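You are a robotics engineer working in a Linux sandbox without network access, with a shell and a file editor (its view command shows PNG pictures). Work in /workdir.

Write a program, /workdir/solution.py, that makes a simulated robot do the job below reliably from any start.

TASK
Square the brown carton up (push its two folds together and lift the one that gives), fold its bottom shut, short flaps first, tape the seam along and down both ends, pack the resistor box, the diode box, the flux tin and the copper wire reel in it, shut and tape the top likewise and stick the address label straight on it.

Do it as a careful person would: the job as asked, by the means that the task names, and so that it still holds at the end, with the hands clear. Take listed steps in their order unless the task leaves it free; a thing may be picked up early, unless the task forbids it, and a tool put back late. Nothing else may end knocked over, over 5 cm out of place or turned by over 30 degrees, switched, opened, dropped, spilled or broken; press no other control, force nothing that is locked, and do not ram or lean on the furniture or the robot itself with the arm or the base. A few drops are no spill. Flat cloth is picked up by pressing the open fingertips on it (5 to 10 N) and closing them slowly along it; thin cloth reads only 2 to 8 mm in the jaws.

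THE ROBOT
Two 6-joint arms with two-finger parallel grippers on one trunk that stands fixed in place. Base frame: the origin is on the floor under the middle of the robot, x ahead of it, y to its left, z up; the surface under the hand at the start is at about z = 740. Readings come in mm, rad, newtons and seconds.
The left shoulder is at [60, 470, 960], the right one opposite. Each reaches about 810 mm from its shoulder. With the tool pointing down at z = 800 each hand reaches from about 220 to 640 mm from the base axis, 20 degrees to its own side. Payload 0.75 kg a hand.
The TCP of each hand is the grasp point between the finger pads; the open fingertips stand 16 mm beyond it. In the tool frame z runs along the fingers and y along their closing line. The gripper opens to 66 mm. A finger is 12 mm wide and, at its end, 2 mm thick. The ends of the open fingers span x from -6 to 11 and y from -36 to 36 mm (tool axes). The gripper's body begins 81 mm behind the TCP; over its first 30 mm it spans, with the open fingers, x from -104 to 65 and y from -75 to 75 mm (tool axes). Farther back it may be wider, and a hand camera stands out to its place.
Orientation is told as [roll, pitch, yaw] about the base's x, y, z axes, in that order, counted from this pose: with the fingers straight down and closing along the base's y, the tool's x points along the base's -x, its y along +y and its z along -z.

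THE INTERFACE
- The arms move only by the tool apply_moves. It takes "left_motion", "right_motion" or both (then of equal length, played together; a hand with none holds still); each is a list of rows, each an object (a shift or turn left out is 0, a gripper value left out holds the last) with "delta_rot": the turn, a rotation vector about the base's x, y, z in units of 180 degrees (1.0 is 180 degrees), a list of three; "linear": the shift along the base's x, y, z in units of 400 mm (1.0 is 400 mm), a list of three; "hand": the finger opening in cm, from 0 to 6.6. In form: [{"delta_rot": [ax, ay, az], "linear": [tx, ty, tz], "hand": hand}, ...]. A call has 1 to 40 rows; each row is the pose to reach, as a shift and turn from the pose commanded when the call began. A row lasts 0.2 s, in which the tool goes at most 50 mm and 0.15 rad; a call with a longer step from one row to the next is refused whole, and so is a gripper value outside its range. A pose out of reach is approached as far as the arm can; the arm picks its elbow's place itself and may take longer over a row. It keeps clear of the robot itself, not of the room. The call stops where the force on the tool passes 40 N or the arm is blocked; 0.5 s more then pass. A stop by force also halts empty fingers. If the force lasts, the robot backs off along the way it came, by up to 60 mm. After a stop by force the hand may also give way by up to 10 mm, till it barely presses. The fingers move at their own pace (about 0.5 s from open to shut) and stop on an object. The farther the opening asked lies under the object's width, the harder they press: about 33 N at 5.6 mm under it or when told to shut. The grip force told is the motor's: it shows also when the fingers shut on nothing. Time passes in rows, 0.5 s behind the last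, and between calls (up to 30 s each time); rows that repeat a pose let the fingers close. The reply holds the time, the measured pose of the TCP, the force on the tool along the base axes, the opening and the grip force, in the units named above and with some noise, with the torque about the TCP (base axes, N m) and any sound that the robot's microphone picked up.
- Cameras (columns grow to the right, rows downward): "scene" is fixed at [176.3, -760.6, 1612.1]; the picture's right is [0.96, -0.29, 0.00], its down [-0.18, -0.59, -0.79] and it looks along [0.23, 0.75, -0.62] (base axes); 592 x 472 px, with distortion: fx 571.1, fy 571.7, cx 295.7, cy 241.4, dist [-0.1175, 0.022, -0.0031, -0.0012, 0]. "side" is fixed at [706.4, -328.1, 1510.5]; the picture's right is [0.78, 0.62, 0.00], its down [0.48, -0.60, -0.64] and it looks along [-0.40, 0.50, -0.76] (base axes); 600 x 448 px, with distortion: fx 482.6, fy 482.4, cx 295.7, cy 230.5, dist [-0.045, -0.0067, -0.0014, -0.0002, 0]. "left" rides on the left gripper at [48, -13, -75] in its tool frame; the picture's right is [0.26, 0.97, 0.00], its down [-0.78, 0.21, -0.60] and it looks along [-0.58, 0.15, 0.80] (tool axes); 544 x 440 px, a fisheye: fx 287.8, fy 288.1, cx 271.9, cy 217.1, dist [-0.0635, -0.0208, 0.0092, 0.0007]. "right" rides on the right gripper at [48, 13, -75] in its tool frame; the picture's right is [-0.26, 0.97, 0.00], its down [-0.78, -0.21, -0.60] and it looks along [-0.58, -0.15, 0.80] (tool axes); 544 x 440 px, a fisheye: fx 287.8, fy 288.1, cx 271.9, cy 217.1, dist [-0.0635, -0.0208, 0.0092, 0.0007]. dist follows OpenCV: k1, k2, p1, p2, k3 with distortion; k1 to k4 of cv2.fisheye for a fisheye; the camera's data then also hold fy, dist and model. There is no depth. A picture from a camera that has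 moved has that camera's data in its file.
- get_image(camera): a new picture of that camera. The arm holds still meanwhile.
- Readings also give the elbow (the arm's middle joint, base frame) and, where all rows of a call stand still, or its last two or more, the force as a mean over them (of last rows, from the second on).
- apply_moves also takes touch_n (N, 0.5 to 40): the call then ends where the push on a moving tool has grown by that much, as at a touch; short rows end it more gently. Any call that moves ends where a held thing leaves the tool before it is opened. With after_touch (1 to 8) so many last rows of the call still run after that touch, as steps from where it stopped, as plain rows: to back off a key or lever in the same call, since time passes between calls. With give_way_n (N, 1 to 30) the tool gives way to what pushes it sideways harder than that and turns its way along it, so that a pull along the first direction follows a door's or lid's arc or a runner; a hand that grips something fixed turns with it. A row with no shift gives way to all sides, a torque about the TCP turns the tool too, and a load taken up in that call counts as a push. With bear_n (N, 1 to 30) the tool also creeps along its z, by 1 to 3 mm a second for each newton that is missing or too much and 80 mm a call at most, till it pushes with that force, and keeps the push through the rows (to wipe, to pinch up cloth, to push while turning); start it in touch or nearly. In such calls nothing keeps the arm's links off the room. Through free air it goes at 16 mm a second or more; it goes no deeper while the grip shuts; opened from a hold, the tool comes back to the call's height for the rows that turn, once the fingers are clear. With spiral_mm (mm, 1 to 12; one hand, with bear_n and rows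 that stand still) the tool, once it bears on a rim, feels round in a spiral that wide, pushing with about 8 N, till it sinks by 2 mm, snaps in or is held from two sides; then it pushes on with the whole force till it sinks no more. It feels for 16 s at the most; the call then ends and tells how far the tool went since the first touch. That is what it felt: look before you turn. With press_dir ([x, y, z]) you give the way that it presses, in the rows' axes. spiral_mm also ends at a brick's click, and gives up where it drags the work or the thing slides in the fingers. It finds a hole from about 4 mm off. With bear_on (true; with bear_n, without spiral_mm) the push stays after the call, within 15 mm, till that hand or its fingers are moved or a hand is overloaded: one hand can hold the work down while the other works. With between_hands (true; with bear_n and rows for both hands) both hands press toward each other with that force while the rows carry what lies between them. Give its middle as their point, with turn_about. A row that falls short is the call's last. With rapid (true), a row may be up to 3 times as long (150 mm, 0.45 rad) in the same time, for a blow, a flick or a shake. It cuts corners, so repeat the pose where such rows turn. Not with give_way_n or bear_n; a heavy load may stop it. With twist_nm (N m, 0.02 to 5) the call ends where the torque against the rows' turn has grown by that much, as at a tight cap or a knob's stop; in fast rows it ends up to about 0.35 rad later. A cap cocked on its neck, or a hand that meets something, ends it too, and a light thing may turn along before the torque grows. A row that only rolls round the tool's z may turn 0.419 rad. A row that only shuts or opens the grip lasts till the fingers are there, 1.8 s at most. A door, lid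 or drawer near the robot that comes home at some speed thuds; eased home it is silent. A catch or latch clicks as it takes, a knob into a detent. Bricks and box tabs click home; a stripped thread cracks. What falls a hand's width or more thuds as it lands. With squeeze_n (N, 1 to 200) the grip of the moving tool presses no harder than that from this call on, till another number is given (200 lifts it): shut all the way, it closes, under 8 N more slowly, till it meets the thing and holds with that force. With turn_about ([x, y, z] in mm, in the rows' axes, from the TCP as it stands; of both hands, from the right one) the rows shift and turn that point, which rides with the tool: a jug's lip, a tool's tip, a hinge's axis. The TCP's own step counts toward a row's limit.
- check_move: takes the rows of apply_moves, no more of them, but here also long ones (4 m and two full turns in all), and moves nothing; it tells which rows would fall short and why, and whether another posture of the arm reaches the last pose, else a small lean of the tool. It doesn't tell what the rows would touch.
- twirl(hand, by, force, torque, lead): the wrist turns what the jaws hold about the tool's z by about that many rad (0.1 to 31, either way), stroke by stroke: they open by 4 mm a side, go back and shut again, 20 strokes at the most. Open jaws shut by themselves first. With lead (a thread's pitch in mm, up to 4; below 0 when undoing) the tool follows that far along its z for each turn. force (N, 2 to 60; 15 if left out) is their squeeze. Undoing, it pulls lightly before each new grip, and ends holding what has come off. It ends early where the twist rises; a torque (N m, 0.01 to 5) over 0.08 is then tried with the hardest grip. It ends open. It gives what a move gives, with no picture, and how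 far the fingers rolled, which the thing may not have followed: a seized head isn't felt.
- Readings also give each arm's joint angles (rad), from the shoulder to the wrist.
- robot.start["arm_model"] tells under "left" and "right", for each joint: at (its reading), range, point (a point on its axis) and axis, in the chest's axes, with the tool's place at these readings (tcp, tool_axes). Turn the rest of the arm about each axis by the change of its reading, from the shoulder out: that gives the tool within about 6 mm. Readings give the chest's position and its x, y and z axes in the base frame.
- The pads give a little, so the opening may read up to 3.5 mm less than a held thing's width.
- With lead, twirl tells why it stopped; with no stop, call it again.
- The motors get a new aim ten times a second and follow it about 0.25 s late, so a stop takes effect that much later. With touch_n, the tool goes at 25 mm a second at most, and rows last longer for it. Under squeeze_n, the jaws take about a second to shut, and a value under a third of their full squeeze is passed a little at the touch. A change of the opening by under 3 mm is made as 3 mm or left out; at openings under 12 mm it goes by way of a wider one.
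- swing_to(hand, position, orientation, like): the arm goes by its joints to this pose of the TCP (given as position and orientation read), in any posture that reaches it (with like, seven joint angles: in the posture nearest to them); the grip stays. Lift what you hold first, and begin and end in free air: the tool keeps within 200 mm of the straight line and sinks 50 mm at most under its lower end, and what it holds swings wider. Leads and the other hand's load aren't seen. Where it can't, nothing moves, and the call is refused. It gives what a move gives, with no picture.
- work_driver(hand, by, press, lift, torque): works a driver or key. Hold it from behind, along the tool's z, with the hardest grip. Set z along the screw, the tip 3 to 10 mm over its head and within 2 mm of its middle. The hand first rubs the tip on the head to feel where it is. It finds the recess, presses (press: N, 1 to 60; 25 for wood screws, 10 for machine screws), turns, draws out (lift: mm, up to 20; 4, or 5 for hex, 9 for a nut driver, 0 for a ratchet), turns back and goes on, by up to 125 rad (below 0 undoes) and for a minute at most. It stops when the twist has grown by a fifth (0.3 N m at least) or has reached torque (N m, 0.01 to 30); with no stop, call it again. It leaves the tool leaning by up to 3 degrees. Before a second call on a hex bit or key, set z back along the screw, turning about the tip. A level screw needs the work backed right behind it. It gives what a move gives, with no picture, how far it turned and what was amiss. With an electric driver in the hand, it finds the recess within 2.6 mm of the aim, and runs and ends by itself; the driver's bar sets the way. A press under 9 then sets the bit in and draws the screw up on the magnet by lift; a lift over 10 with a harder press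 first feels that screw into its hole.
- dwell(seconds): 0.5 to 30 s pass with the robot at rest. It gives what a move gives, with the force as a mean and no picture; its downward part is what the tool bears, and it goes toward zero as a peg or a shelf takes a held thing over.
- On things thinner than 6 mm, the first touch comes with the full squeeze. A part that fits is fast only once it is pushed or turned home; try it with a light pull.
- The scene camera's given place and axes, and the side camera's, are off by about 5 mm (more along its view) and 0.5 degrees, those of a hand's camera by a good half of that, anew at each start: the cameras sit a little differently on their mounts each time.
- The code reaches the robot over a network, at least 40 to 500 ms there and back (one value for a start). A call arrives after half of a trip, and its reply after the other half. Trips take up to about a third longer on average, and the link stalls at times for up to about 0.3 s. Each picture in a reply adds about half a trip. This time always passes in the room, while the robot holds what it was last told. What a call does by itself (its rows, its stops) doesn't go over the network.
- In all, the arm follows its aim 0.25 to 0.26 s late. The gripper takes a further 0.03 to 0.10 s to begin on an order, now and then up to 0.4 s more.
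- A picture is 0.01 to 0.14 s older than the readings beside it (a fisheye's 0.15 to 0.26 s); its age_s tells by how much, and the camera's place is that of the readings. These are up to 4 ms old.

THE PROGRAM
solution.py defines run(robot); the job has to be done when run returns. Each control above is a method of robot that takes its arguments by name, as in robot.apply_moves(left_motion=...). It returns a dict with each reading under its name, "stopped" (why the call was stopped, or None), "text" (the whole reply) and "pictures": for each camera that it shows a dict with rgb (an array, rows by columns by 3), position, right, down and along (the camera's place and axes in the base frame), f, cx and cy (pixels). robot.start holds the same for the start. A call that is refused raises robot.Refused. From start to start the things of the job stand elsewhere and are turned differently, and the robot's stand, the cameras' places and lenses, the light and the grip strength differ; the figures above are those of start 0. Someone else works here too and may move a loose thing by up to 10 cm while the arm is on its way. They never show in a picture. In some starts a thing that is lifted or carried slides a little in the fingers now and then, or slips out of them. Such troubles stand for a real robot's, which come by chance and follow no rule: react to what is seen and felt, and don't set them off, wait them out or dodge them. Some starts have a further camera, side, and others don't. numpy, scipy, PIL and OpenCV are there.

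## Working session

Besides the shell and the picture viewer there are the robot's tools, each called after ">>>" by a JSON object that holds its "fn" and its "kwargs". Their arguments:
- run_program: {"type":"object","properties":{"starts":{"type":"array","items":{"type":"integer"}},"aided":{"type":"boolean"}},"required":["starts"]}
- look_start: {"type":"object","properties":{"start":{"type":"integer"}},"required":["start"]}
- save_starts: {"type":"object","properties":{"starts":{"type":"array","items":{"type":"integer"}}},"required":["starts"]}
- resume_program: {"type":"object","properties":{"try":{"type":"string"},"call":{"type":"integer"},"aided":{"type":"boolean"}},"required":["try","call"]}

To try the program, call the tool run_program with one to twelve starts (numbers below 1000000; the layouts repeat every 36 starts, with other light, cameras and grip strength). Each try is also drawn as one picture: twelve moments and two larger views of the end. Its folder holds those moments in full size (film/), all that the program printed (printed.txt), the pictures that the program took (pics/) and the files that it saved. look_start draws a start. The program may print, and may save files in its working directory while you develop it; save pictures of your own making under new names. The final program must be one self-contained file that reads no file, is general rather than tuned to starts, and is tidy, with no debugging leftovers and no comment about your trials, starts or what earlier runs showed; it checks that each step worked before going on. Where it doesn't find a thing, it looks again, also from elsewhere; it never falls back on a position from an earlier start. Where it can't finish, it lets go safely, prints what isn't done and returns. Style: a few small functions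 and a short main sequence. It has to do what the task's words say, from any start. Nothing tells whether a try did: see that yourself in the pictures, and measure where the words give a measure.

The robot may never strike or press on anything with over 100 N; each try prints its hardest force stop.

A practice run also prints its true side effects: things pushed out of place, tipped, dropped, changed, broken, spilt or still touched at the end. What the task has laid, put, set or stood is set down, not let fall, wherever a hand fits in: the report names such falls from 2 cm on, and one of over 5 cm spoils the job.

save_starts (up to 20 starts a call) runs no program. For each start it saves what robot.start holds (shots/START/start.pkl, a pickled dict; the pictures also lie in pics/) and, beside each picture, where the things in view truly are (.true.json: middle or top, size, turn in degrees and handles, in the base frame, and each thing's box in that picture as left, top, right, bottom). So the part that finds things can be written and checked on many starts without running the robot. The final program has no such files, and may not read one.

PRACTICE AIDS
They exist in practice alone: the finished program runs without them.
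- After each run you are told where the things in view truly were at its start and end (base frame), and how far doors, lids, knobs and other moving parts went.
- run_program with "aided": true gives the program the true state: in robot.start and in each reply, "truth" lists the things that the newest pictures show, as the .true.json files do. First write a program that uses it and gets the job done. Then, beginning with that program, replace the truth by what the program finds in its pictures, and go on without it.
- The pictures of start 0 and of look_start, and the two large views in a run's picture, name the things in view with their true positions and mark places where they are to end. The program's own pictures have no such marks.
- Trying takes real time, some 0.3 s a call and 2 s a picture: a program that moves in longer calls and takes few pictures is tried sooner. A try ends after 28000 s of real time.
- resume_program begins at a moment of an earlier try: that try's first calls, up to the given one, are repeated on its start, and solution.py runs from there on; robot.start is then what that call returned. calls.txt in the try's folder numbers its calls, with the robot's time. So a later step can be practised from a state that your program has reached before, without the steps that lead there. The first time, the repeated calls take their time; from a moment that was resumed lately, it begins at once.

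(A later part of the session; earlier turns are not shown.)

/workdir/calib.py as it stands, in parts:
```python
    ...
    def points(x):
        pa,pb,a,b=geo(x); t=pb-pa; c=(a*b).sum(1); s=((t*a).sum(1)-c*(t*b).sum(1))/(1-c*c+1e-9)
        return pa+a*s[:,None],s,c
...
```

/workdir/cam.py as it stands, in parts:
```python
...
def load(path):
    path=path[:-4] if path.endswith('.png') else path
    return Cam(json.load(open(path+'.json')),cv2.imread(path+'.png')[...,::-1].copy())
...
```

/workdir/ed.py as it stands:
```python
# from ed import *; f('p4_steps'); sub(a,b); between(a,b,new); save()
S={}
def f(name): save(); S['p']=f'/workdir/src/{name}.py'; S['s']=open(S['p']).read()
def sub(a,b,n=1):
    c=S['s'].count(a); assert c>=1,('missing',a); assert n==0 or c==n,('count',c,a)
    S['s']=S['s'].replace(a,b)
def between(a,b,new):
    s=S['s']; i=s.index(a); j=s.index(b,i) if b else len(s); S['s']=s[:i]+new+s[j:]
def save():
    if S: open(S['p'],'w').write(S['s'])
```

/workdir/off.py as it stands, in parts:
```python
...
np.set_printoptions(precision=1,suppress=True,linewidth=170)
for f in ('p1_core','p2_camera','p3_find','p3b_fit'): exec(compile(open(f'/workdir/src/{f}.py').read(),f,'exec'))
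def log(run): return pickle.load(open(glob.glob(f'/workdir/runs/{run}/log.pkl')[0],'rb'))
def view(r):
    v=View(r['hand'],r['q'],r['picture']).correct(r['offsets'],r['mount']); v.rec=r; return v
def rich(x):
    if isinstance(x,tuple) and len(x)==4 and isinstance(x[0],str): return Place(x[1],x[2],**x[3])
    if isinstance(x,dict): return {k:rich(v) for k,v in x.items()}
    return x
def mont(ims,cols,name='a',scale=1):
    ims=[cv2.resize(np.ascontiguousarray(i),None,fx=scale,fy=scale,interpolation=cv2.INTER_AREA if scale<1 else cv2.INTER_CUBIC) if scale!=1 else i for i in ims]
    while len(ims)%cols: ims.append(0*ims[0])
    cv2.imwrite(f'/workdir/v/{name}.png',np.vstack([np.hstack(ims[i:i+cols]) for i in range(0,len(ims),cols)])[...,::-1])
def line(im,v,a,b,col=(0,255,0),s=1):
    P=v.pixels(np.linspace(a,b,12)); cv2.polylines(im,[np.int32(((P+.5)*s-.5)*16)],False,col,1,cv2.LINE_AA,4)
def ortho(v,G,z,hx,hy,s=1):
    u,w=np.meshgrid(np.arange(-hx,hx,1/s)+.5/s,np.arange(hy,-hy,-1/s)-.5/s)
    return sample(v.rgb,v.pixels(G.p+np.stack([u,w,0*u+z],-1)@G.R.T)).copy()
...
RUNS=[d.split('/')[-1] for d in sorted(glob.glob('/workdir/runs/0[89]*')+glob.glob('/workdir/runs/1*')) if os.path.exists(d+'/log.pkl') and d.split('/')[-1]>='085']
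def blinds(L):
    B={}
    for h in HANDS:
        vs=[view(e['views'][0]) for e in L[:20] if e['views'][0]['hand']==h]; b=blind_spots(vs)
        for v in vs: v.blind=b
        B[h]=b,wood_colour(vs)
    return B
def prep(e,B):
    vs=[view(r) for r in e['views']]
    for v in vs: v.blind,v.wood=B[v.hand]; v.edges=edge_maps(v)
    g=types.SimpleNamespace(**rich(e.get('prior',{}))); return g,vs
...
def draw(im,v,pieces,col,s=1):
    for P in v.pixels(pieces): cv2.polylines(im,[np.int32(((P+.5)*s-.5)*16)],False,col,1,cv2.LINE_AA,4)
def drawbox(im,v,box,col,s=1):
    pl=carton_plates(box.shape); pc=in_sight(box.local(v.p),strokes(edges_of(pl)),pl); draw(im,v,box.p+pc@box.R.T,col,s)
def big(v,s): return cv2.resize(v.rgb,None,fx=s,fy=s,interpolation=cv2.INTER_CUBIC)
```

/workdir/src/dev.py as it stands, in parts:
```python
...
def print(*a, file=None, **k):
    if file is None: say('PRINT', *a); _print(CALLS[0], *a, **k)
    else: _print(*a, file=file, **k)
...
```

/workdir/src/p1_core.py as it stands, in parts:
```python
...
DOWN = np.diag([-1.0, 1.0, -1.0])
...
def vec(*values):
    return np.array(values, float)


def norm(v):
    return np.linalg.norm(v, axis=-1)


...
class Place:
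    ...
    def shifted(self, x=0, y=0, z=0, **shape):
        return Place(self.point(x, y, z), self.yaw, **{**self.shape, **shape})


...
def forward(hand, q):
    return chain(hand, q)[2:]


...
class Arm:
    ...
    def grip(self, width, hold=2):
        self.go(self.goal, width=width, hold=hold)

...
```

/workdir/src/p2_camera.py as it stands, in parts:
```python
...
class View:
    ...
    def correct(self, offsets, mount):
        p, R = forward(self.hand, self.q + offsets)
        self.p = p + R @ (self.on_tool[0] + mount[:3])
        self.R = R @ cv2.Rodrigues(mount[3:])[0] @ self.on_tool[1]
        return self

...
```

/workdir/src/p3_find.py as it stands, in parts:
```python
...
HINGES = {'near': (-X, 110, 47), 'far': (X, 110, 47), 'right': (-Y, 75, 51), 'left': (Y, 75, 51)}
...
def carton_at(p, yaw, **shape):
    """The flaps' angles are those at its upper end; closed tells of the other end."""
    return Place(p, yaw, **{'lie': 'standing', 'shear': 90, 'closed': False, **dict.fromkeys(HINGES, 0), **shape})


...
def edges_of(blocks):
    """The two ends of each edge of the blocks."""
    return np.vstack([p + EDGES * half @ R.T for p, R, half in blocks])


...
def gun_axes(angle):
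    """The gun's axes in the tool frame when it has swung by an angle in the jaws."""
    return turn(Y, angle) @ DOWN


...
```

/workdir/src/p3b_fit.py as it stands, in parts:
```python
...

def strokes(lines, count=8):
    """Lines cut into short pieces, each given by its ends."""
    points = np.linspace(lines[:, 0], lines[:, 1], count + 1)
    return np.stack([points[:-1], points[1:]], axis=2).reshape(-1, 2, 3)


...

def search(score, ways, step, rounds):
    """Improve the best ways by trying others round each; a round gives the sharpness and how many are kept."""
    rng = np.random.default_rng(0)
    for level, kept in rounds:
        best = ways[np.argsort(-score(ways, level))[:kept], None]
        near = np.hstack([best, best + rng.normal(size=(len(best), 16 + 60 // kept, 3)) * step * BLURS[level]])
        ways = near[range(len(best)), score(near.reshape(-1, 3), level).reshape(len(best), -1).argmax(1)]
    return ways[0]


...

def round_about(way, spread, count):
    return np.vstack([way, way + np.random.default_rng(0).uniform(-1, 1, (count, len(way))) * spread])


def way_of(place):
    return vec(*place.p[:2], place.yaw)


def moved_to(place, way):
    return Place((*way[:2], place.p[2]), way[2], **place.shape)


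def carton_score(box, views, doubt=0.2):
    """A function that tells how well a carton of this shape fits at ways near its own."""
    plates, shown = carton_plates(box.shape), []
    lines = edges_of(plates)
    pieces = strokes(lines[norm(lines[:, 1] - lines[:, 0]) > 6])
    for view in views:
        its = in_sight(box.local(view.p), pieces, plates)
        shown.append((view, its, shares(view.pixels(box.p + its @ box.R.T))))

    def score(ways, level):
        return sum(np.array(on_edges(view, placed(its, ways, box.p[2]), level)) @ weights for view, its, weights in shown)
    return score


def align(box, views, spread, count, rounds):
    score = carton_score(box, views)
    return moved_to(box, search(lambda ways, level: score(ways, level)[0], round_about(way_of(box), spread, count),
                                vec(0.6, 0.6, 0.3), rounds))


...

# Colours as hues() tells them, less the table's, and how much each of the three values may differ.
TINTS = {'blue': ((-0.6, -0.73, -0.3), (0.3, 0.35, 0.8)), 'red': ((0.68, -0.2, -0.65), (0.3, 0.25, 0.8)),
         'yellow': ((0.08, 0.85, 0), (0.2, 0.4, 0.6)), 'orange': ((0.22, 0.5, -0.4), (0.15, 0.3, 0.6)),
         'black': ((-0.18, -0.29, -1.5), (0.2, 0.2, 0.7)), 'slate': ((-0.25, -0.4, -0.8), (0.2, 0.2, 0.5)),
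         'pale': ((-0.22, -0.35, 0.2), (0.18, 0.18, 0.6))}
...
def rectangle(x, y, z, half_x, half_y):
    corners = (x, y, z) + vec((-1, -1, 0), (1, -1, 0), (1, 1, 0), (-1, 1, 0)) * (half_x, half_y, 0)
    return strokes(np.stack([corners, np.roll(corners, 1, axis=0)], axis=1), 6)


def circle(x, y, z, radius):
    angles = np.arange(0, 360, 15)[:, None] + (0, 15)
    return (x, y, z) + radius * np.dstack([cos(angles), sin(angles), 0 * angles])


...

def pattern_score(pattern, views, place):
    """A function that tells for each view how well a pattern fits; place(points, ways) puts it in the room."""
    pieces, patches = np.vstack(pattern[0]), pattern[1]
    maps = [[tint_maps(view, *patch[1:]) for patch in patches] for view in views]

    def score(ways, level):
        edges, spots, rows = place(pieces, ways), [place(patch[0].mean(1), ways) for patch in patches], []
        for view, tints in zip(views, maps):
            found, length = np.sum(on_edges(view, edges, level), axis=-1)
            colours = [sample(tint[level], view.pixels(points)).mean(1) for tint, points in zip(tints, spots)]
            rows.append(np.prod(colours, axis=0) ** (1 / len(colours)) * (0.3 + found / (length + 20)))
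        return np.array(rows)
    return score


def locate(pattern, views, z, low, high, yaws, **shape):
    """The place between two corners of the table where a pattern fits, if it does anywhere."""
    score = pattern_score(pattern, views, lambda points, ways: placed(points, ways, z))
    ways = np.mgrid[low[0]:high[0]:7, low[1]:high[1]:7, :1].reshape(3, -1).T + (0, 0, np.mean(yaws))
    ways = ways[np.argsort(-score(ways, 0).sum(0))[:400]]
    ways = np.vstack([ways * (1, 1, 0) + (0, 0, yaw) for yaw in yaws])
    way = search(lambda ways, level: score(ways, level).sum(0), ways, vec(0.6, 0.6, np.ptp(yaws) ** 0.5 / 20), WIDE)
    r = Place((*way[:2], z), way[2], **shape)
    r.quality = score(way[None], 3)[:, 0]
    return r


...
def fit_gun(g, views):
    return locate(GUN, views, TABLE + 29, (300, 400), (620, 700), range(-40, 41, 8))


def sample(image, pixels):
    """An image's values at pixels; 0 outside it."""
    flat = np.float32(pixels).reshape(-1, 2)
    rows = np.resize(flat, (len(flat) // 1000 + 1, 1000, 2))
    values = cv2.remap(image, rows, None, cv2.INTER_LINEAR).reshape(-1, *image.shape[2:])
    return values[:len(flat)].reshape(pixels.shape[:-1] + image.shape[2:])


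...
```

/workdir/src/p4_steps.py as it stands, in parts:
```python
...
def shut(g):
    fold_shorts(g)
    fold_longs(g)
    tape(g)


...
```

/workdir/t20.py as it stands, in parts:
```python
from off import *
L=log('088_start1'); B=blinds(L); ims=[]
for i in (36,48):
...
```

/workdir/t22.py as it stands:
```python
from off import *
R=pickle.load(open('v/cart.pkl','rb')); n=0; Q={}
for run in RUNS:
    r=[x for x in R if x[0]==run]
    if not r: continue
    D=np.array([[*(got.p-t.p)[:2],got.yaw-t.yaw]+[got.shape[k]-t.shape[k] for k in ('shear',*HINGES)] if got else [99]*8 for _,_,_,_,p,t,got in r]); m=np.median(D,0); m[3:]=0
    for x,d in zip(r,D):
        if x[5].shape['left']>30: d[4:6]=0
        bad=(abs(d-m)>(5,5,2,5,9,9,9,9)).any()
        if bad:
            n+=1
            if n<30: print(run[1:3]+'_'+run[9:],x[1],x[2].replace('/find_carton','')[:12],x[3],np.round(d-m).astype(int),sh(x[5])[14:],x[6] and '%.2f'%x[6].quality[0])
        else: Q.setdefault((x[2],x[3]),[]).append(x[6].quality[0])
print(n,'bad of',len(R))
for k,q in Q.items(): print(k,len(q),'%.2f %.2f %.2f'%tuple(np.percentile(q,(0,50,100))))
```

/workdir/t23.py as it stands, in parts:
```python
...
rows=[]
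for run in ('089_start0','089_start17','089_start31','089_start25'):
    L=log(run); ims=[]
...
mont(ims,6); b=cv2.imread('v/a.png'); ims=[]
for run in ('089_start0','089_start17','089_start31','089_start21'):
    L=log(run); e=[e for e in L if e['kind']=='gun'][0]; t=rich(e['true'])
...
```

```bash
cd /workdir; cat > ed1.py <<'E'
from ed import *
f('p3b_fit')
between('def search','def round_about','''def best_of(score, ways, level, count):
    scores = np.hstack([score(some, level) for some in np.array_split(ways, len(ways) // 500 + 1)])
    return ways[np.argsort(-scores)[:count]]


def search(score, ways, step, rounds):
    """Improve the best ways by trying others round each; a round gives the sharpness and how many are kept."""
    rng = np.random.default_rng(0)
    for level, kept in rounds:
        best = best_of(score, ways, level, kept)[:, None]
        near = np.hstack([best, best + rng.normal(size=(len(best), 16 + 60 // kept, 3)) * step * BLURS[level]])
        ways = near[range(len(best)), score(near.reshape(-1, 3), level).reshape(len(best), -1).argmax(1)]
    return ways[0]


WIDE = (1, 40), (1, 20), (2, 10), (2, 5), (3, 2), (3, 1), (3, 1)


''')
between('def align','# Colours as','''def align(box, views, ways, rounds):
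    score = carton_score(box, views)
    return moved_to(box, search(lambda ways, level: score(ways, level)[0], ways, vec(0.6, 0.6, 0.3), rounds))


def merit(box, views, level):
    return carton_score(box, views)(way_of(box)[None], level)[:, 0]


def refine(expected, views):
    """Move the carton, shear it and turn its flaps till it fits."""
    def best(trials, level):
        return max(trials, key=lambda box: merit(box, views, level)[0] - 3 * abs(box.shape['shear'] - shear)
                   - 0.3 * sum(abs(box.shape[flap] - expected.shape[flap]) for flap in HINGES))

    def angles(flap, changes):
        """A long flap is open, or it is held or taped shut."""
        near = np.add(box.shape[flap], changes)
        return np.minimum(near, 115) if flap in ('near', 'far') else {90, *near[near < 62]}

    shear, way = expected.shape['shear'], way_of(expected)
    ways = np.vstack([round_about(way, (25, 25, 8), 400), round_about(way, (130, 110, 40), 6000)])
    box = align(expected, views, ways, ((0, 40), *WIDE[:4]))
    if shear > 10:
        box = best([align(box.shifted(shear=shear + more), views, round_about(way_of(box), (12, 12, 4), 150), WIDE[3:6])
                    for more in (-8, -4, 0, 4, 8)], 2)
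    for level, changes in ((1, range(-54, 55, 6)), (2, range(-9, 10, 3)), (3, range(-2, 3))):
        for flap in HINGES if box.shape['lie'] == 'standing' else ():
            box = best([box.shifted(**{flap: angle}) for angle in angles(flap, changes)], level)
        if shear > 10:
            box = best([box.shifted(shear=box.shape['shear'] + more) for more in range(-2, 3)], max(level, 2))
        box = align(box, views, way_of(box)[None], [(max(level, 2), 1)] * 3)
    return box


def fit_carton(g, views):
    """The carton as it is expected, or else lying as it did when it was last seen."""
    guesses = [g.carton or carton_at((455, 285, 745), 0, lie='lying', shear=2)]
    if g.seen and abs(g.seen.p[2] - g.carton.p[2]) > 5:
        guesses.append(g.seen)
    box = max((refine(guess, views) for guess in guesses), key=lambda box: merit(box, views, 3) @ (1, -0.25))
    found, length = merit(box, views, 3)
    box.quality = found / length, found
    return box


''')
sub('''    ways = ways[np.argsort(-score(ways, 0).sum(0))[:400]]
''','''    ways = best_of(lambda ways, level: score(ways, level).sum(0), ways, 0, 400)
''')
sub(", doubt=0.2","")
save()
E
python3 ed1.py
cat > t21.py <<'E'
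from off import *
from multiprocessing import Pool
cv2.setNumThreads(1)
def do(run):
    L=log(run); B=blinds(L); out=[]; seen=None
    for i,e in enumerate(L):
        if e['kind']!='carton' or e['true'] is None: continue
        g,vs=prep(e,B); t=rich(e['true']); g.seen=seen; seen=t
        if g.carton is not None: g.carton.p[2]=min((745.5,818,866,854,792.5),key=lambda z:abs(z-g.carton.p[2]))
        if e['where'].startswith('push_sh') and g.carton.shape['near']>30: g.carton.shape['shear']=87
        if len(sys.argv)>1 and not eval(sys.argv[1]): continue
        t0=time.time(); got=fit_carton(g,vs); got.time=time.time()-t0; out.append((run,i,e['where'],len(vs),g.carton,t,got))
    return out
if __name__=='__main__':
    R=sum(Pool(2).map(do,RUNS,1),[]); pickle.dump(R,open('v/cart.pkl','wb')); print('time',np.mean([r[6].time for r in R]))
E
time OMP_NUM_THREADS=1 python3 t21.py; python3 t22.py
```

```text
time 1.5381808142953364
86_25 37 square_up 2 [ -5 153   0   0   0   0   0   0] y2 lly s2 n0 f0 r0 l0 0.30
86_25 41 square_up 2 [ 23 221   0   0   0   0   0   0] y-6 lly s2 n0 f0 r0 l0 0.40
86_4 31 square_up 2 [  3 154   0   0   0   0   0   0] y-1 lly s2 n0 f0 r0 l0 0.40
86_6 32 push_shorts_ 1 [  1   0   2   0   1   3 -12   0] y32 lst s79 n0 f0 r0 l0 0.48
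86_6 45 tape 1 [  1   3   0   0   0   0 -37   0] y35 lst s87 n97 f96 r90 l90 0.90
86_6 50 tape 1 [ -1   1   0  -1   0   0 -37   0] y35 lst s87 n97 f96 r90 l90 0.99
88_1 69 tape 2 [  0   1   0  -1   0   0   0 -29] y31 lst s92 n99 f98 r90 l90 0.92
89_17 21 clear_table 2 [-79  -2  -1   0   0   0   0   0] y2 lly s2 n0 f0 r0 l0 0.49
89_17 35 push_shorts_ 1 [ 0  5 -1  1  0  4 -1  1] y33 lst s76 n0 f0 r0 l0 0.55
89_21 52 tape 1 [  0   0   0   0   0   0 -36   0] y33 lst s87 n99 f96 r90 l90 0.91
89_31 40 push_shorts_ 1 [  0 -12   3   1   0  -9  -1   0] y33 lst s75 n0 f0 r0 l0 0.46
11 bad of 311
('clear_table/find_carton', 2) 25 0.37 0.46 0.61
('square_up/lay_ready/find_carton', 2) 70 0.41 0.55 0.61
('square_up/find_carton', 2) 14 0.75 0.82 0.93
('push_shorts_singly/find_carton', 1) 39 0.54 0.92 1.12
('fold_shorts/find_carton', 2) 46 0.81 0.93 1.18
('fold_longs/find_carton', 2) 16 0.93 1.02 1.25
('tape/find_carton', 1) 28 1.00 1.10 1.37
('tape/line_up/find_carton', 2) 31 0.79 0.99 1.27
('tape/find_carton', 2) 1 0.94 0.94 0.94
('tip_over/find_carton', 2) 6 0.75 0.80 0.88
('stand_on_bottom/find_carton', 2) 3 0.80 0.83 0.85
('pack_all/splay/find_carton', 2) 3 0.98 0.99 1.07
('pack_all/haul/find_carton', 2) 7 0.88 0.94 1.08
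('pack_all/pack/find_carton', 2) 9 0.89 0.96 1.05
('tape/untaped/find_carton', 2) 2 0.90 0.91 0.92
real	4m18.250s
user	8m7.549s
sys	0m8.083s
```

```bash
cd /workdir; cat > t27.py <<'E'
from off import *
R={(x[0],x[1]):x for x in pickle.load(open('v/cart.pkl','rb'))}; ims=[]
for a in sys.argv[1:]:
    run,st,i=a.split('_'); run=f'{int(run):03d}_start{st}'; L=log(run); g,vs=prep(L[int(i)],blinds(L)); x=R[run,int(i)]
    for v in vs:
        im=big(v,1.5); drawbox(im,v,x[6],(0,255,0),1.5); ims.append(im[:420,100:720])
mont(ims,3)
E
python3 t27.py 89_17_21 89_31_40 86_6_32 86_6_45 89_21_52
```

```text
(no output)
```

View /workdir/v/a.png

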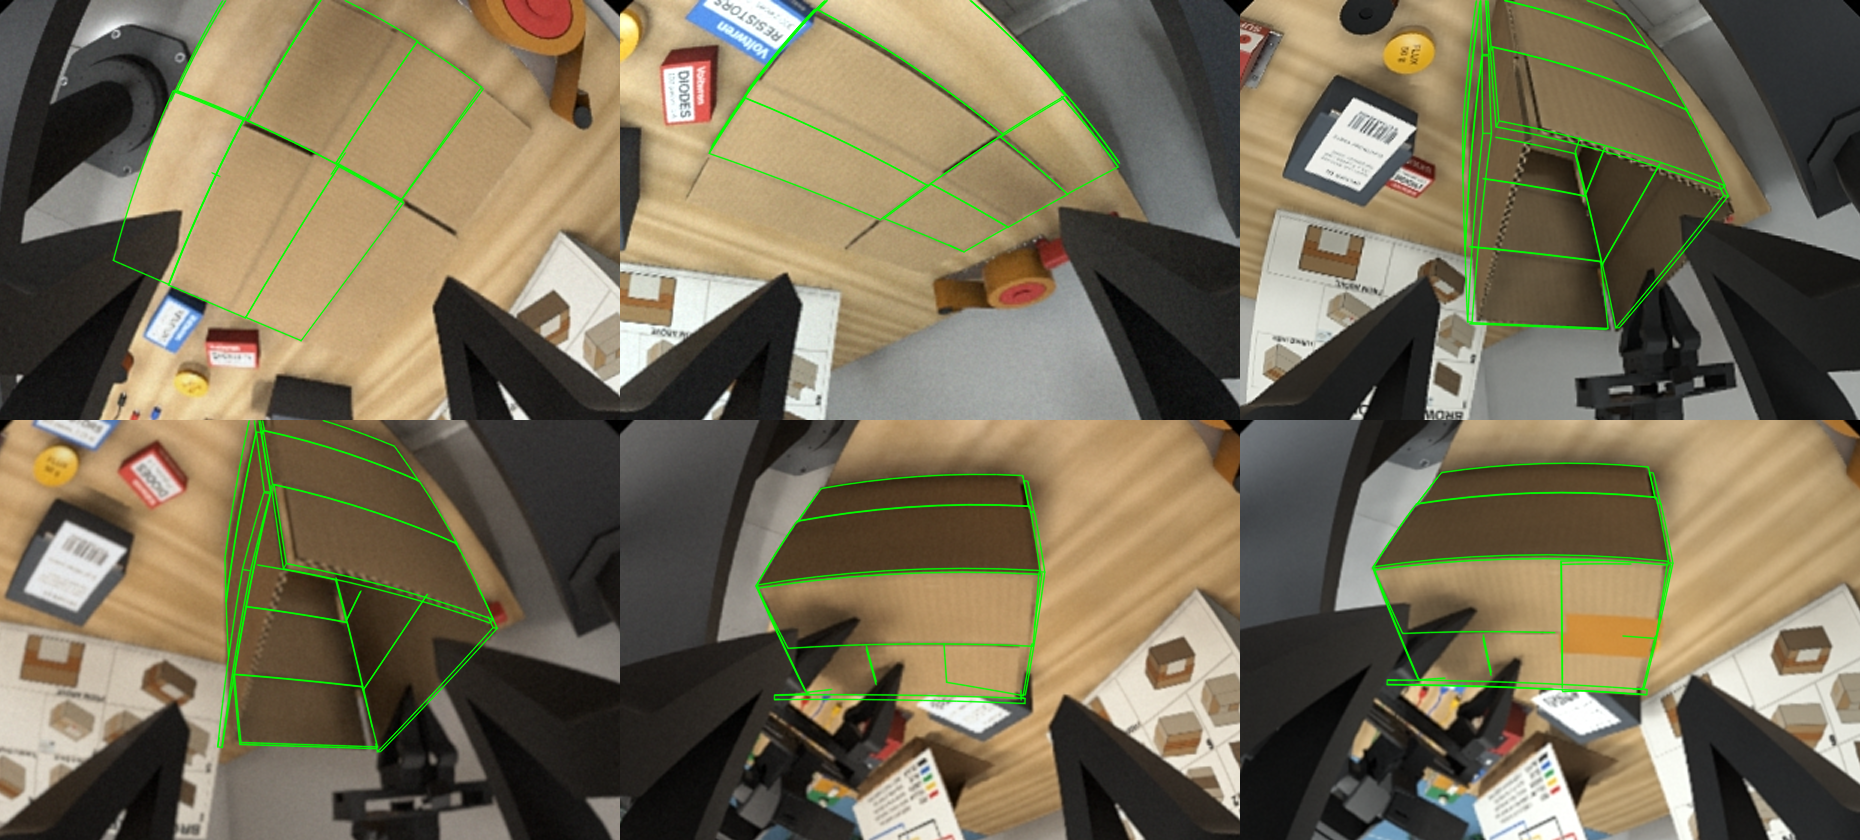

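```bash
cd /workdir; cat > t28.py <<'E'
from off import *
ims=[]
for run,idx in (('088_start1',(41,42,43)),('089_start21',None),('089_start28',None)):
    L=log(run); idx=idx or [i for i,e in enumerate(L) if e['kind']=='grip'][:3]
    for i in idx:
        e=L[i]; v=view(e['views'][0]); a,r=e['true']; p,R=forward('left',v.q+v.rec['offsets']); G=R@gun_axes(a); o=p+R@r-G@(142.5,-51.5,0)
        im=big(v,1.15); print(run,i,e['where'],round(a),r,'TCP in gun',(p-o)@G, v.rec['width'])
        for pc in (strokes(edges_of([(vec(-89,-18,0),np.eye(3),vec(64,11,16))])),circle(39,9.5,25,53),circle(39,9.5,-23,53),circle(142.5,-51.5,25,11),circle(142.5,-51.5,-23,11)): draw(im,v,o+pc@G.T,(0,255,0),1.15)
        ims.append(im)
mont(ims,3)
E
python3 t28.py
```

```text
088_start1 41 tape/take_gun/find_gun_in_hand 119 [121.  -39.7 219.2] TCP in gun [-107.9  -11.8   -1.6] 21.7
088_start1 42 tape/roll_tape/find_gun_in_hand 119 [122.  -37.7 220. ] TCP in gun [-109.   -13.8   -0.4] 21.7
088_start1 43 tape/roll_tape/find_gun_in_hand 119 [117.5 -39.6 219.6] TCP in gun [-106.6  -11.9   -2.2] 21.7
089_start21 47 tape/take_gun/find_gun_in_hand 110 [ 78.3 -29.2 232.4] TCP in gun [-102.7  -22.3   -6.2] 21.6
089_start21 48 tape/take_gun/find_gun_in_hand 124 [130.  -31.4 206.7] TCP in gun [-101.5  -20.1   -8.9] 21.6
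089_start21 49 tape/roll_tape/find_gun_in_hand 124 [129.4 -30.  206.1] TCP in gun [-100.6  -21.5   -8.7] 21.6
089_start28 46 tape/take_gun/find_gun_in_hand 112 [101.5 -36.6 233.5] TCP in gun [-112.   -14.9    5. ] 21.6
089_start28 47 tape/take_gun/find_gun_in_hand 124 [144.6 -37.3 210.1] TCP in gun [-112.6  -14.2    3.8] 21.6
089_start28 48 tape/roll_tape/find_gun_in_hand 124 [147.3 -33.5 209.4] TCP in gun [-113.4  -18.     6.9] 21.6
```

View /workdir/v/a.png

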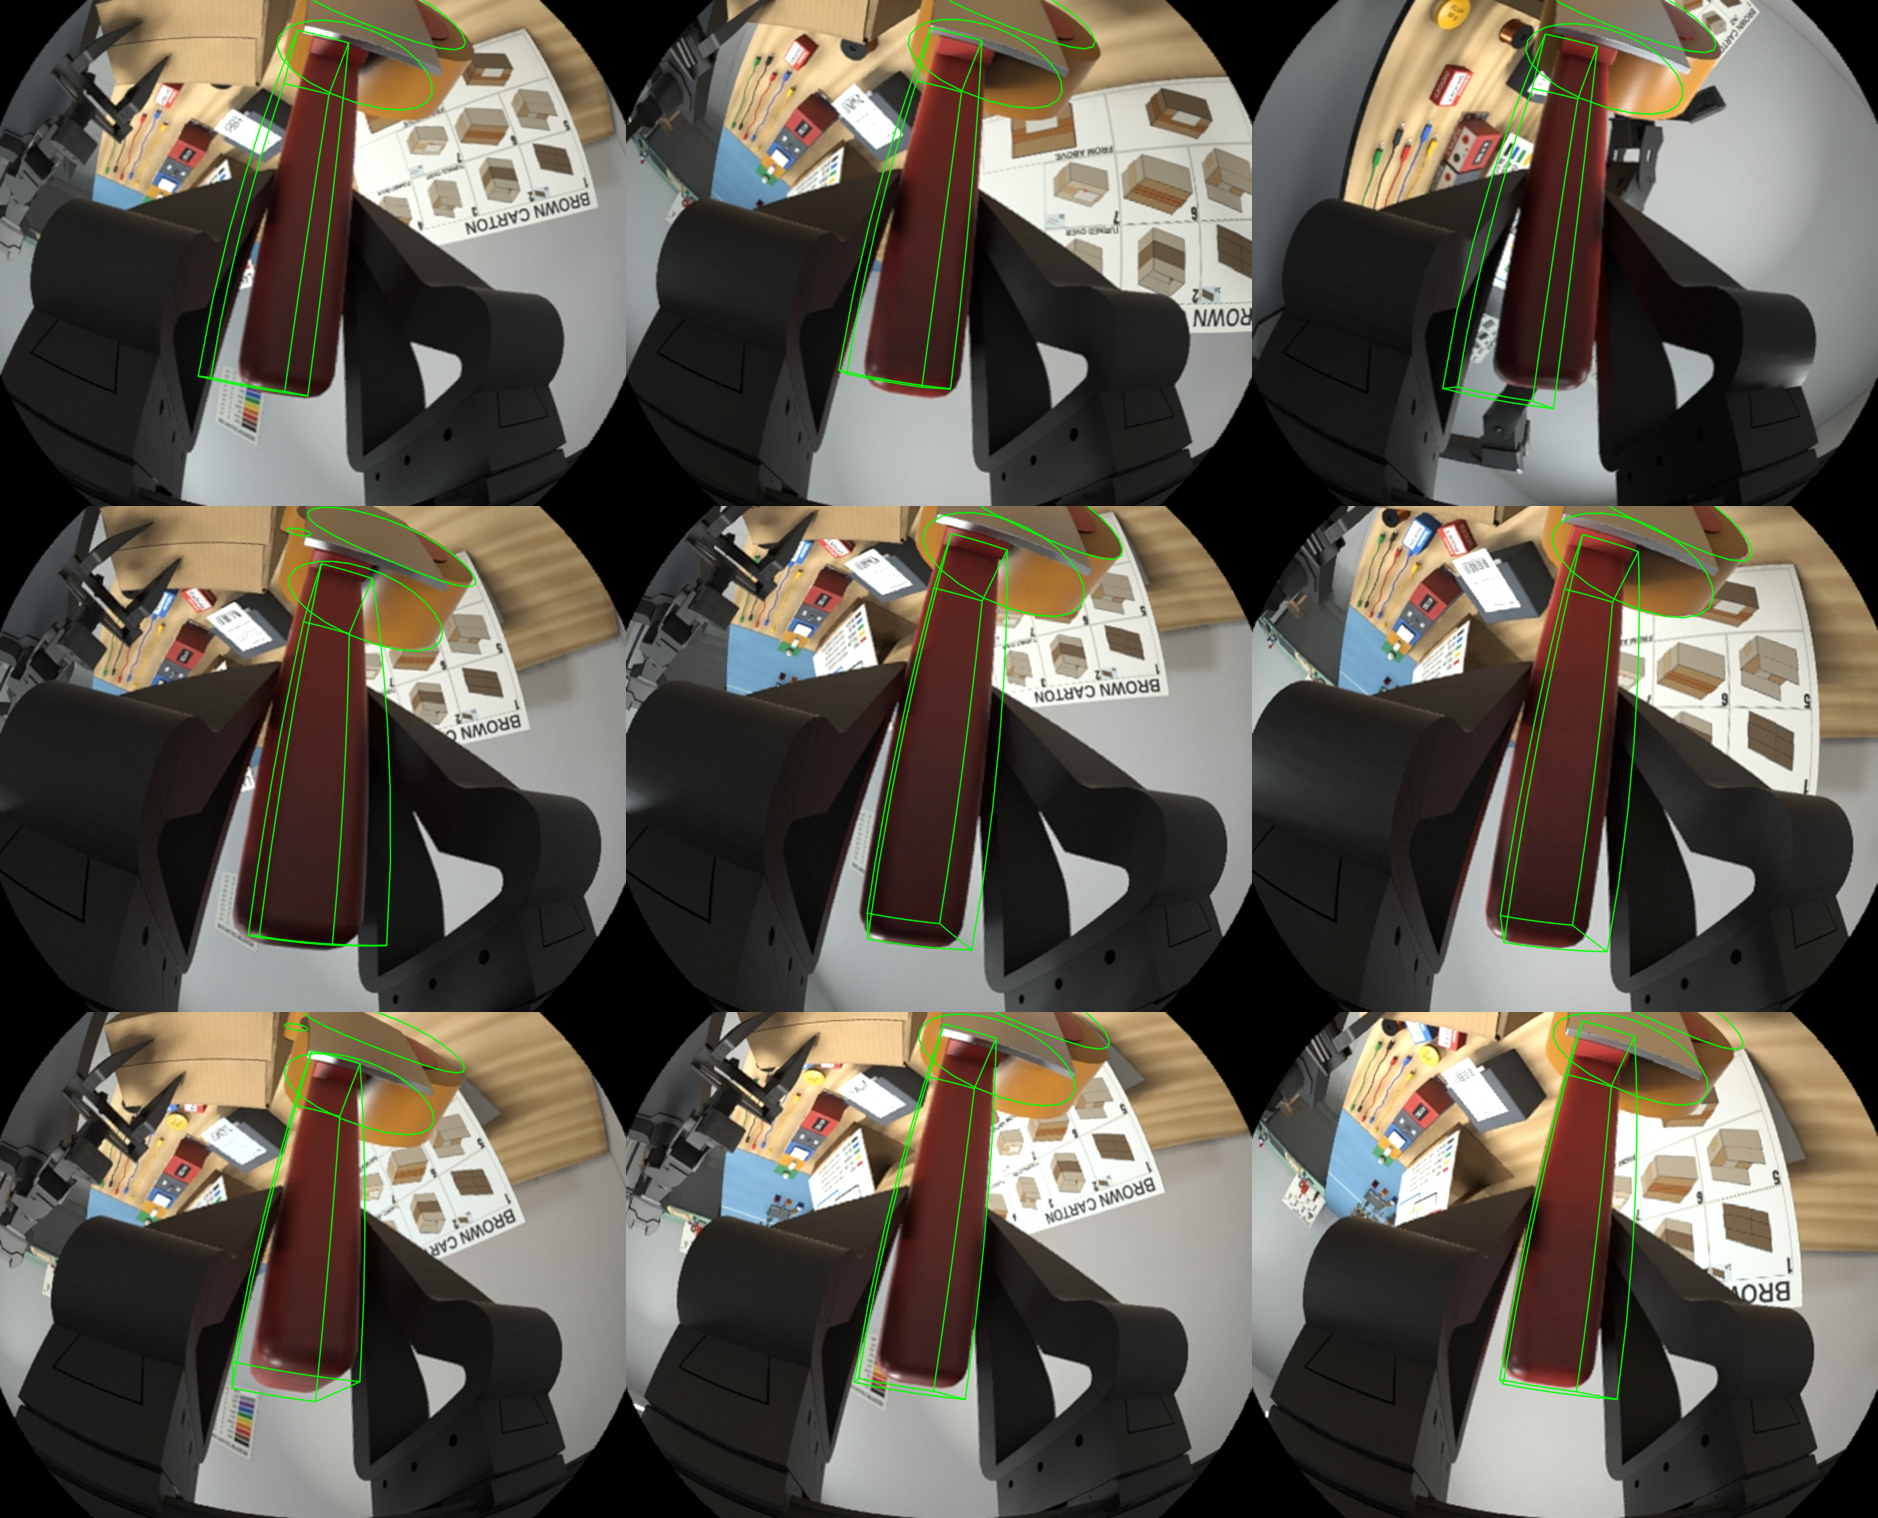

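```bash
cd /workdir; cat > t29.py <<'E'
from off import *
ims=[]
for run,k in (('089_start21',0),('089_start28',0),('089_start0',0),('089_start25',1)):
    L=log(run); e=[e for e in L if e['kind']=='grip'][k]; v=view(e['views'][0]); ims.append(cv2.resize(np.uint8(255*(v.rgb[:150,225:435]/255)**.7),None,fx=4,fy=4,interpolation=cv2.INTER_CUBIC))
L=log('089_start31'); e=[e for e in L if e['kind']=='gun'][0]; g,vs=prep(e,blinds(L)); t=fit_gun(g,vs)
im=ortho(vs[0],t.shifted(0),-25,105,75,4); 
for x in range(-100,101,20): cv2.putText(im,str(x),(int((x+105)*4)-8,15),0,.45,(0,255,0)); cv2.line(im,((x+105)*4,20),((x+105)*4,600),(0,255,0),1) if x%40==0 else 0
for y in range(-60,61,20): cv2.putText(im,str(y),(2,(75-y)*4),0,.45,(0,255,0)); cv2.line(im,(30,(75-y)*4),(840,(75-y)*4),(0,255,0),1) if y%40==0 else 0
ims.append(im)
e=[e for e in L if e['kind']=='carton'][0]; g,vs=prep(e,blinds(L)); ims.append(ortho(vs[0],t.shifted(30),-25,105,75,4))
mont(ims,2)
E
python3 t29.py
```

```text
(no output)
```

View /workdir/v/a.png

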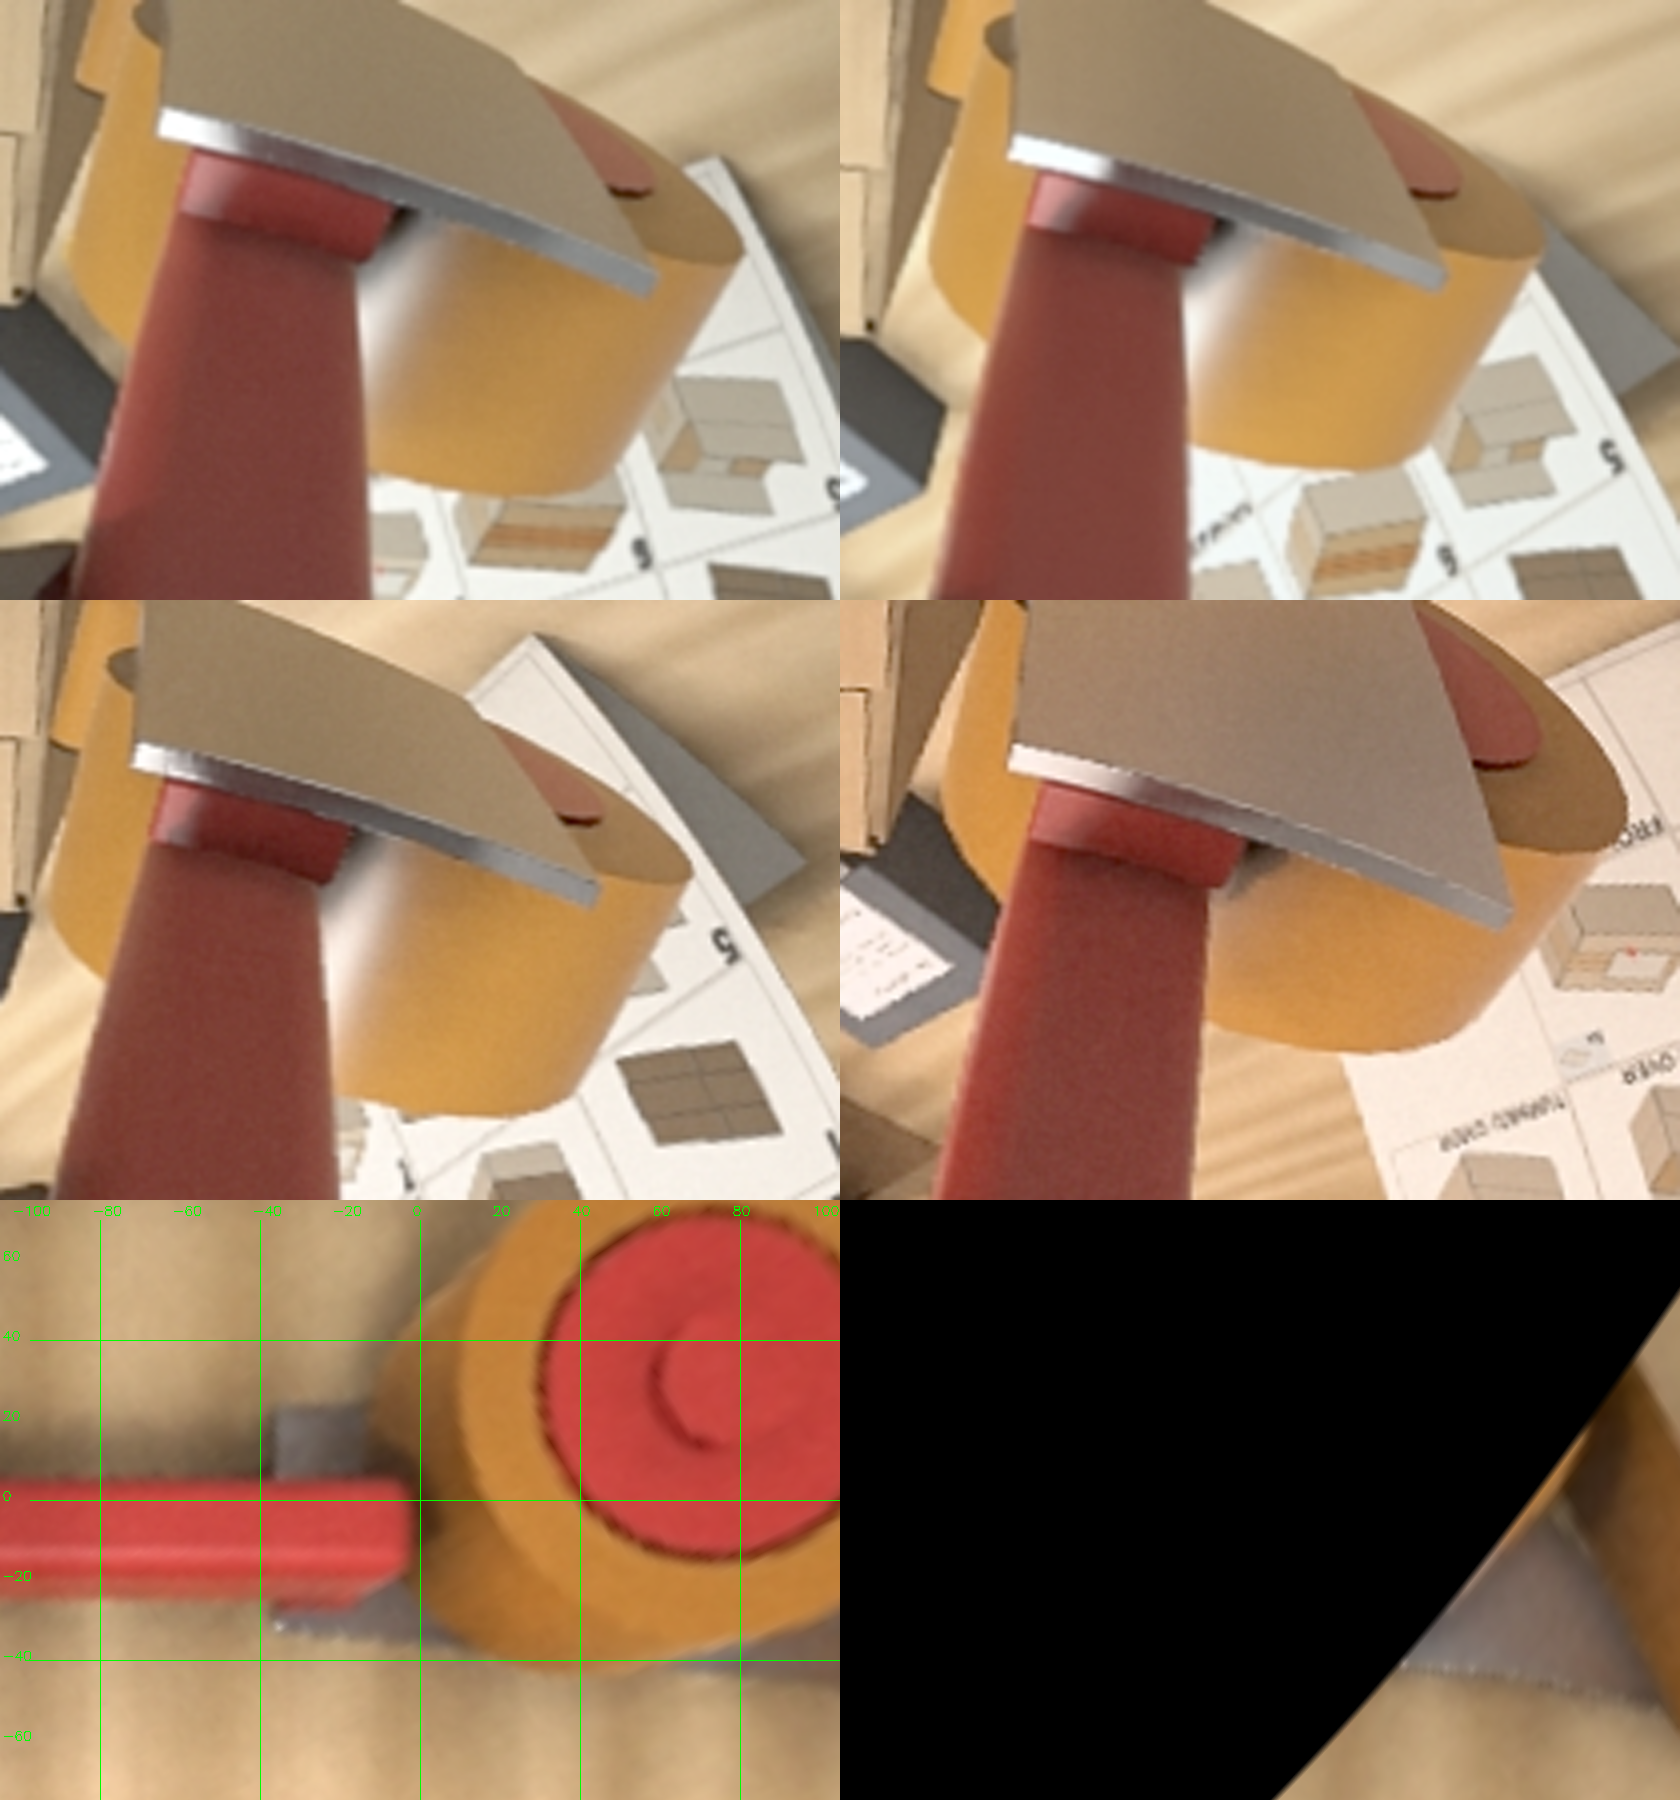

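```bash
cd /workdir; cat > ed1.py <<'E'
from ed import *
f('p3b_fit')
sub("16 + 60 // kept, 3))","16 + 60 // kept, len(step)))")
sub("""def circle(x, y, z, radius):
    angles = np.arange(0, 360, 15)[:, None] + (0, 15)
""","""def circle(x, y, z, radius, first=0, last=360):
    angles = np.arange(first, last, 15)[:, None] + (0, 15)
""")
sub("""def circle(""","""def lines(*ends):
    return strokes(vec(*ends).reshape(-1, 2, 3))


def circle(""")
sub("""    lines = edges_of(plates)
    pieces = strokes(lines[norm(lines[:, 1] - lines[:, 0]) > 6])
""","""    edges = edges_of(plates)
    pieces = strokes(edges[norm(edges[:, 1] - edges[:, 0]) > 6])
""")
sub("""def strokes(lines, count=8):""","""def strokes(ends, count=8):""")
sub("np.linspace(lines[:, 0], lines[:, 1], count + 1)","np.linspace(ends[:, 0], ends[:, 1], count + 1)")
sub("'slate': ((-0.25, -0.4, -0.8), (0.2, 0.2, 0.5)),","'slit': ((0, 0, -1.3), (0.3, 0.3, 0.7)),")
sub("""         'pale':""","""         'maroon': ((0.55, -0.22, -1.3), (0.3, 0.25, 0.9)), 'card': ((0, 0, -0.1), (0.1, 0.15, 0.3)),
         'pale':""")
sub("""

def pattern_score""","""FLAT = ([rectangle(0, 0, 3, 127, 187), lines((-127, 35, 4), (-51, 35, 4), (51, 35, 4), (127, 35, 4))],
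        [(lines((-123, 35, 3), (-55, 35, 3), (55, 35, 3), (123, 35, 3)), 'slit', True),
         (lines((-115, 45, 4), (115, 45, 4), (-115, 25, 4), (115, 25, 4), (-40, 35, 4), (40, 35, 4)), 'card', True)])


def held_pattern(P=vec(-36, -33, 23, -29, -25.5, 26, -23, -7.5, -28.5, -11, -152, -10, 53, 53)):
    px, y0, y1, z0, z1, top, low, hr, hl, hz, butt, bz, r0, r1 = P
    return ([lines((px, y0, z0), (px, y1, z0), (px, y0, z1), (px, y1, z1), (px, y1, z0), (0, y1, z0),
                   (-145, hr, hz), (-45, hr, hz), (-145, hl, hz), (-45, hl, hz), (butt, -25, bz), (butt, -11, bz)),
             circle(39, 9.5, top, r0, 115, 190), circle(39, 9.5, low, r1, 90, 135)],
            [(lines((-147, -25, -13), (-45, -25, -13), (-147, -11, -13), (-45, -11, -13)), 'maroon', True),
             (lines((-147, -3, -13), (-45, -3, -13), (-157, -25, -10), (-157, -11, -10)), 'maroon', False),
             (circle(39, 9.5, 18, 53, 120, 165), 'orange', True)])


HELD = held_pattern()


def pattern_score""")
sub("""def sample(""","""def in_hand(points, ways):
    \"\"\"Points of the gun in the tool frame, for each way (angle, the TCP's place on the gun) to hold it.\"\"\"
    R = Rotation.from_euler('y', ways[:, :1], degrees=True).as_matrix() @ DOWN
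    return ((points.reshape(-1, 3) - ways[:, None, 1:]) @ R.transpose(0, 2, 1)).reshape(len(ways), *points.shape)


def fit_grip(g, view):
    p, R = view.tool
    score = pattern_score(HELD, [view], lambda points, ways: p + in_hand(points, ways) @ R.T)
    way = search(lambda ways, level: score(ways, level)[0], round_about(vec(112, -105, -18, 0), (30, 25, 2, 14), 4000),
                 vec(0.2, 0.4, 0.15, 0.3), ((0, 40), *WIDE, (3, 1)))
    return way[0], in_hand(vec(142.5, -51.5, 0), way[None])[0], way, score(way[None], 3)[0, 0]


def sample(""")
f('p2_camera')
sub("""        p, R = forward(self.hand, self.q + offsets)
""","""        p, R = self.tool = forward(self.hand, self.q + offsets)
""")
save()
E
python3 ed1.py
cat > t30.py <<'E'
from off import *
D=[]
for run in RUNS:
    L=log(run); es=[e for e in L if e['kind']=='grip' and e['true'] and e['views'][0]['width']>15]
    if not es: continue
    B=blinds(L); B['left']=(np.zeros_like(B['left'][0]),B['left'][1])
    for e in es:
        g,vs=prep(e,B); t0=time.time(); r=fit_grip(g,vs[0]); a,ro=e['true']; D.append((run,e['where'].split('/')[1],e['views'][0],B['left'][1],r,e['true']))
    d=np.array([(x[4][0]-x[5][0],*(x[4][1]-x[5][1]),100*x[4][3]) for x in D if x[0]==run]); print(run,len(d),np.median(d,0),np.ptp(d,axis=0),np.median([x[4][2] for x in D if x[0]==run],0))
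pickle.dump(D,open('v/grip.pkl','wb')); ims=[]
for x in D[::len(D)//8][:8]:
    v=view(x[2]); im=np.uint8(255*(big(v,1.8)/255)**.7); draw(im,v,v.tool[0]+in_hand(np.vstack(HELD[0]),x[4][2][None])[0]@v.tool[1].T,(0,255,0),1.8); ims.append(im[:720,330:790])
mont(ims,4)
E
python3 t30.py
```

```text
Traceback (most recent call last):
  File "/workdir/t30.py", line 8, in <module>
    g,vs=prep(e,B); t0=time.time(); r=fit_grip(g,vs[0]); a,ro=e['true']; D.append((run,e['where'].split('/')[1],e['views'][0],B['left'][1],r,e['true']))
                                      ~~~~~~~~^^^^^^^^^
  File "p3b_fit", line 280, in fit_grip
  File "p3b_fit", line 84, in search
  File "p3b_fit", line 280, in <lambda>
  File "p3b_fit", line 236, in score
  File "p3b_fit", line 279, in <lambda>
  File "p3b_fit", line 274, in in_hand
ValueError: operands could not be broadcast together with shapes (112,3) (960,1,2) 
```

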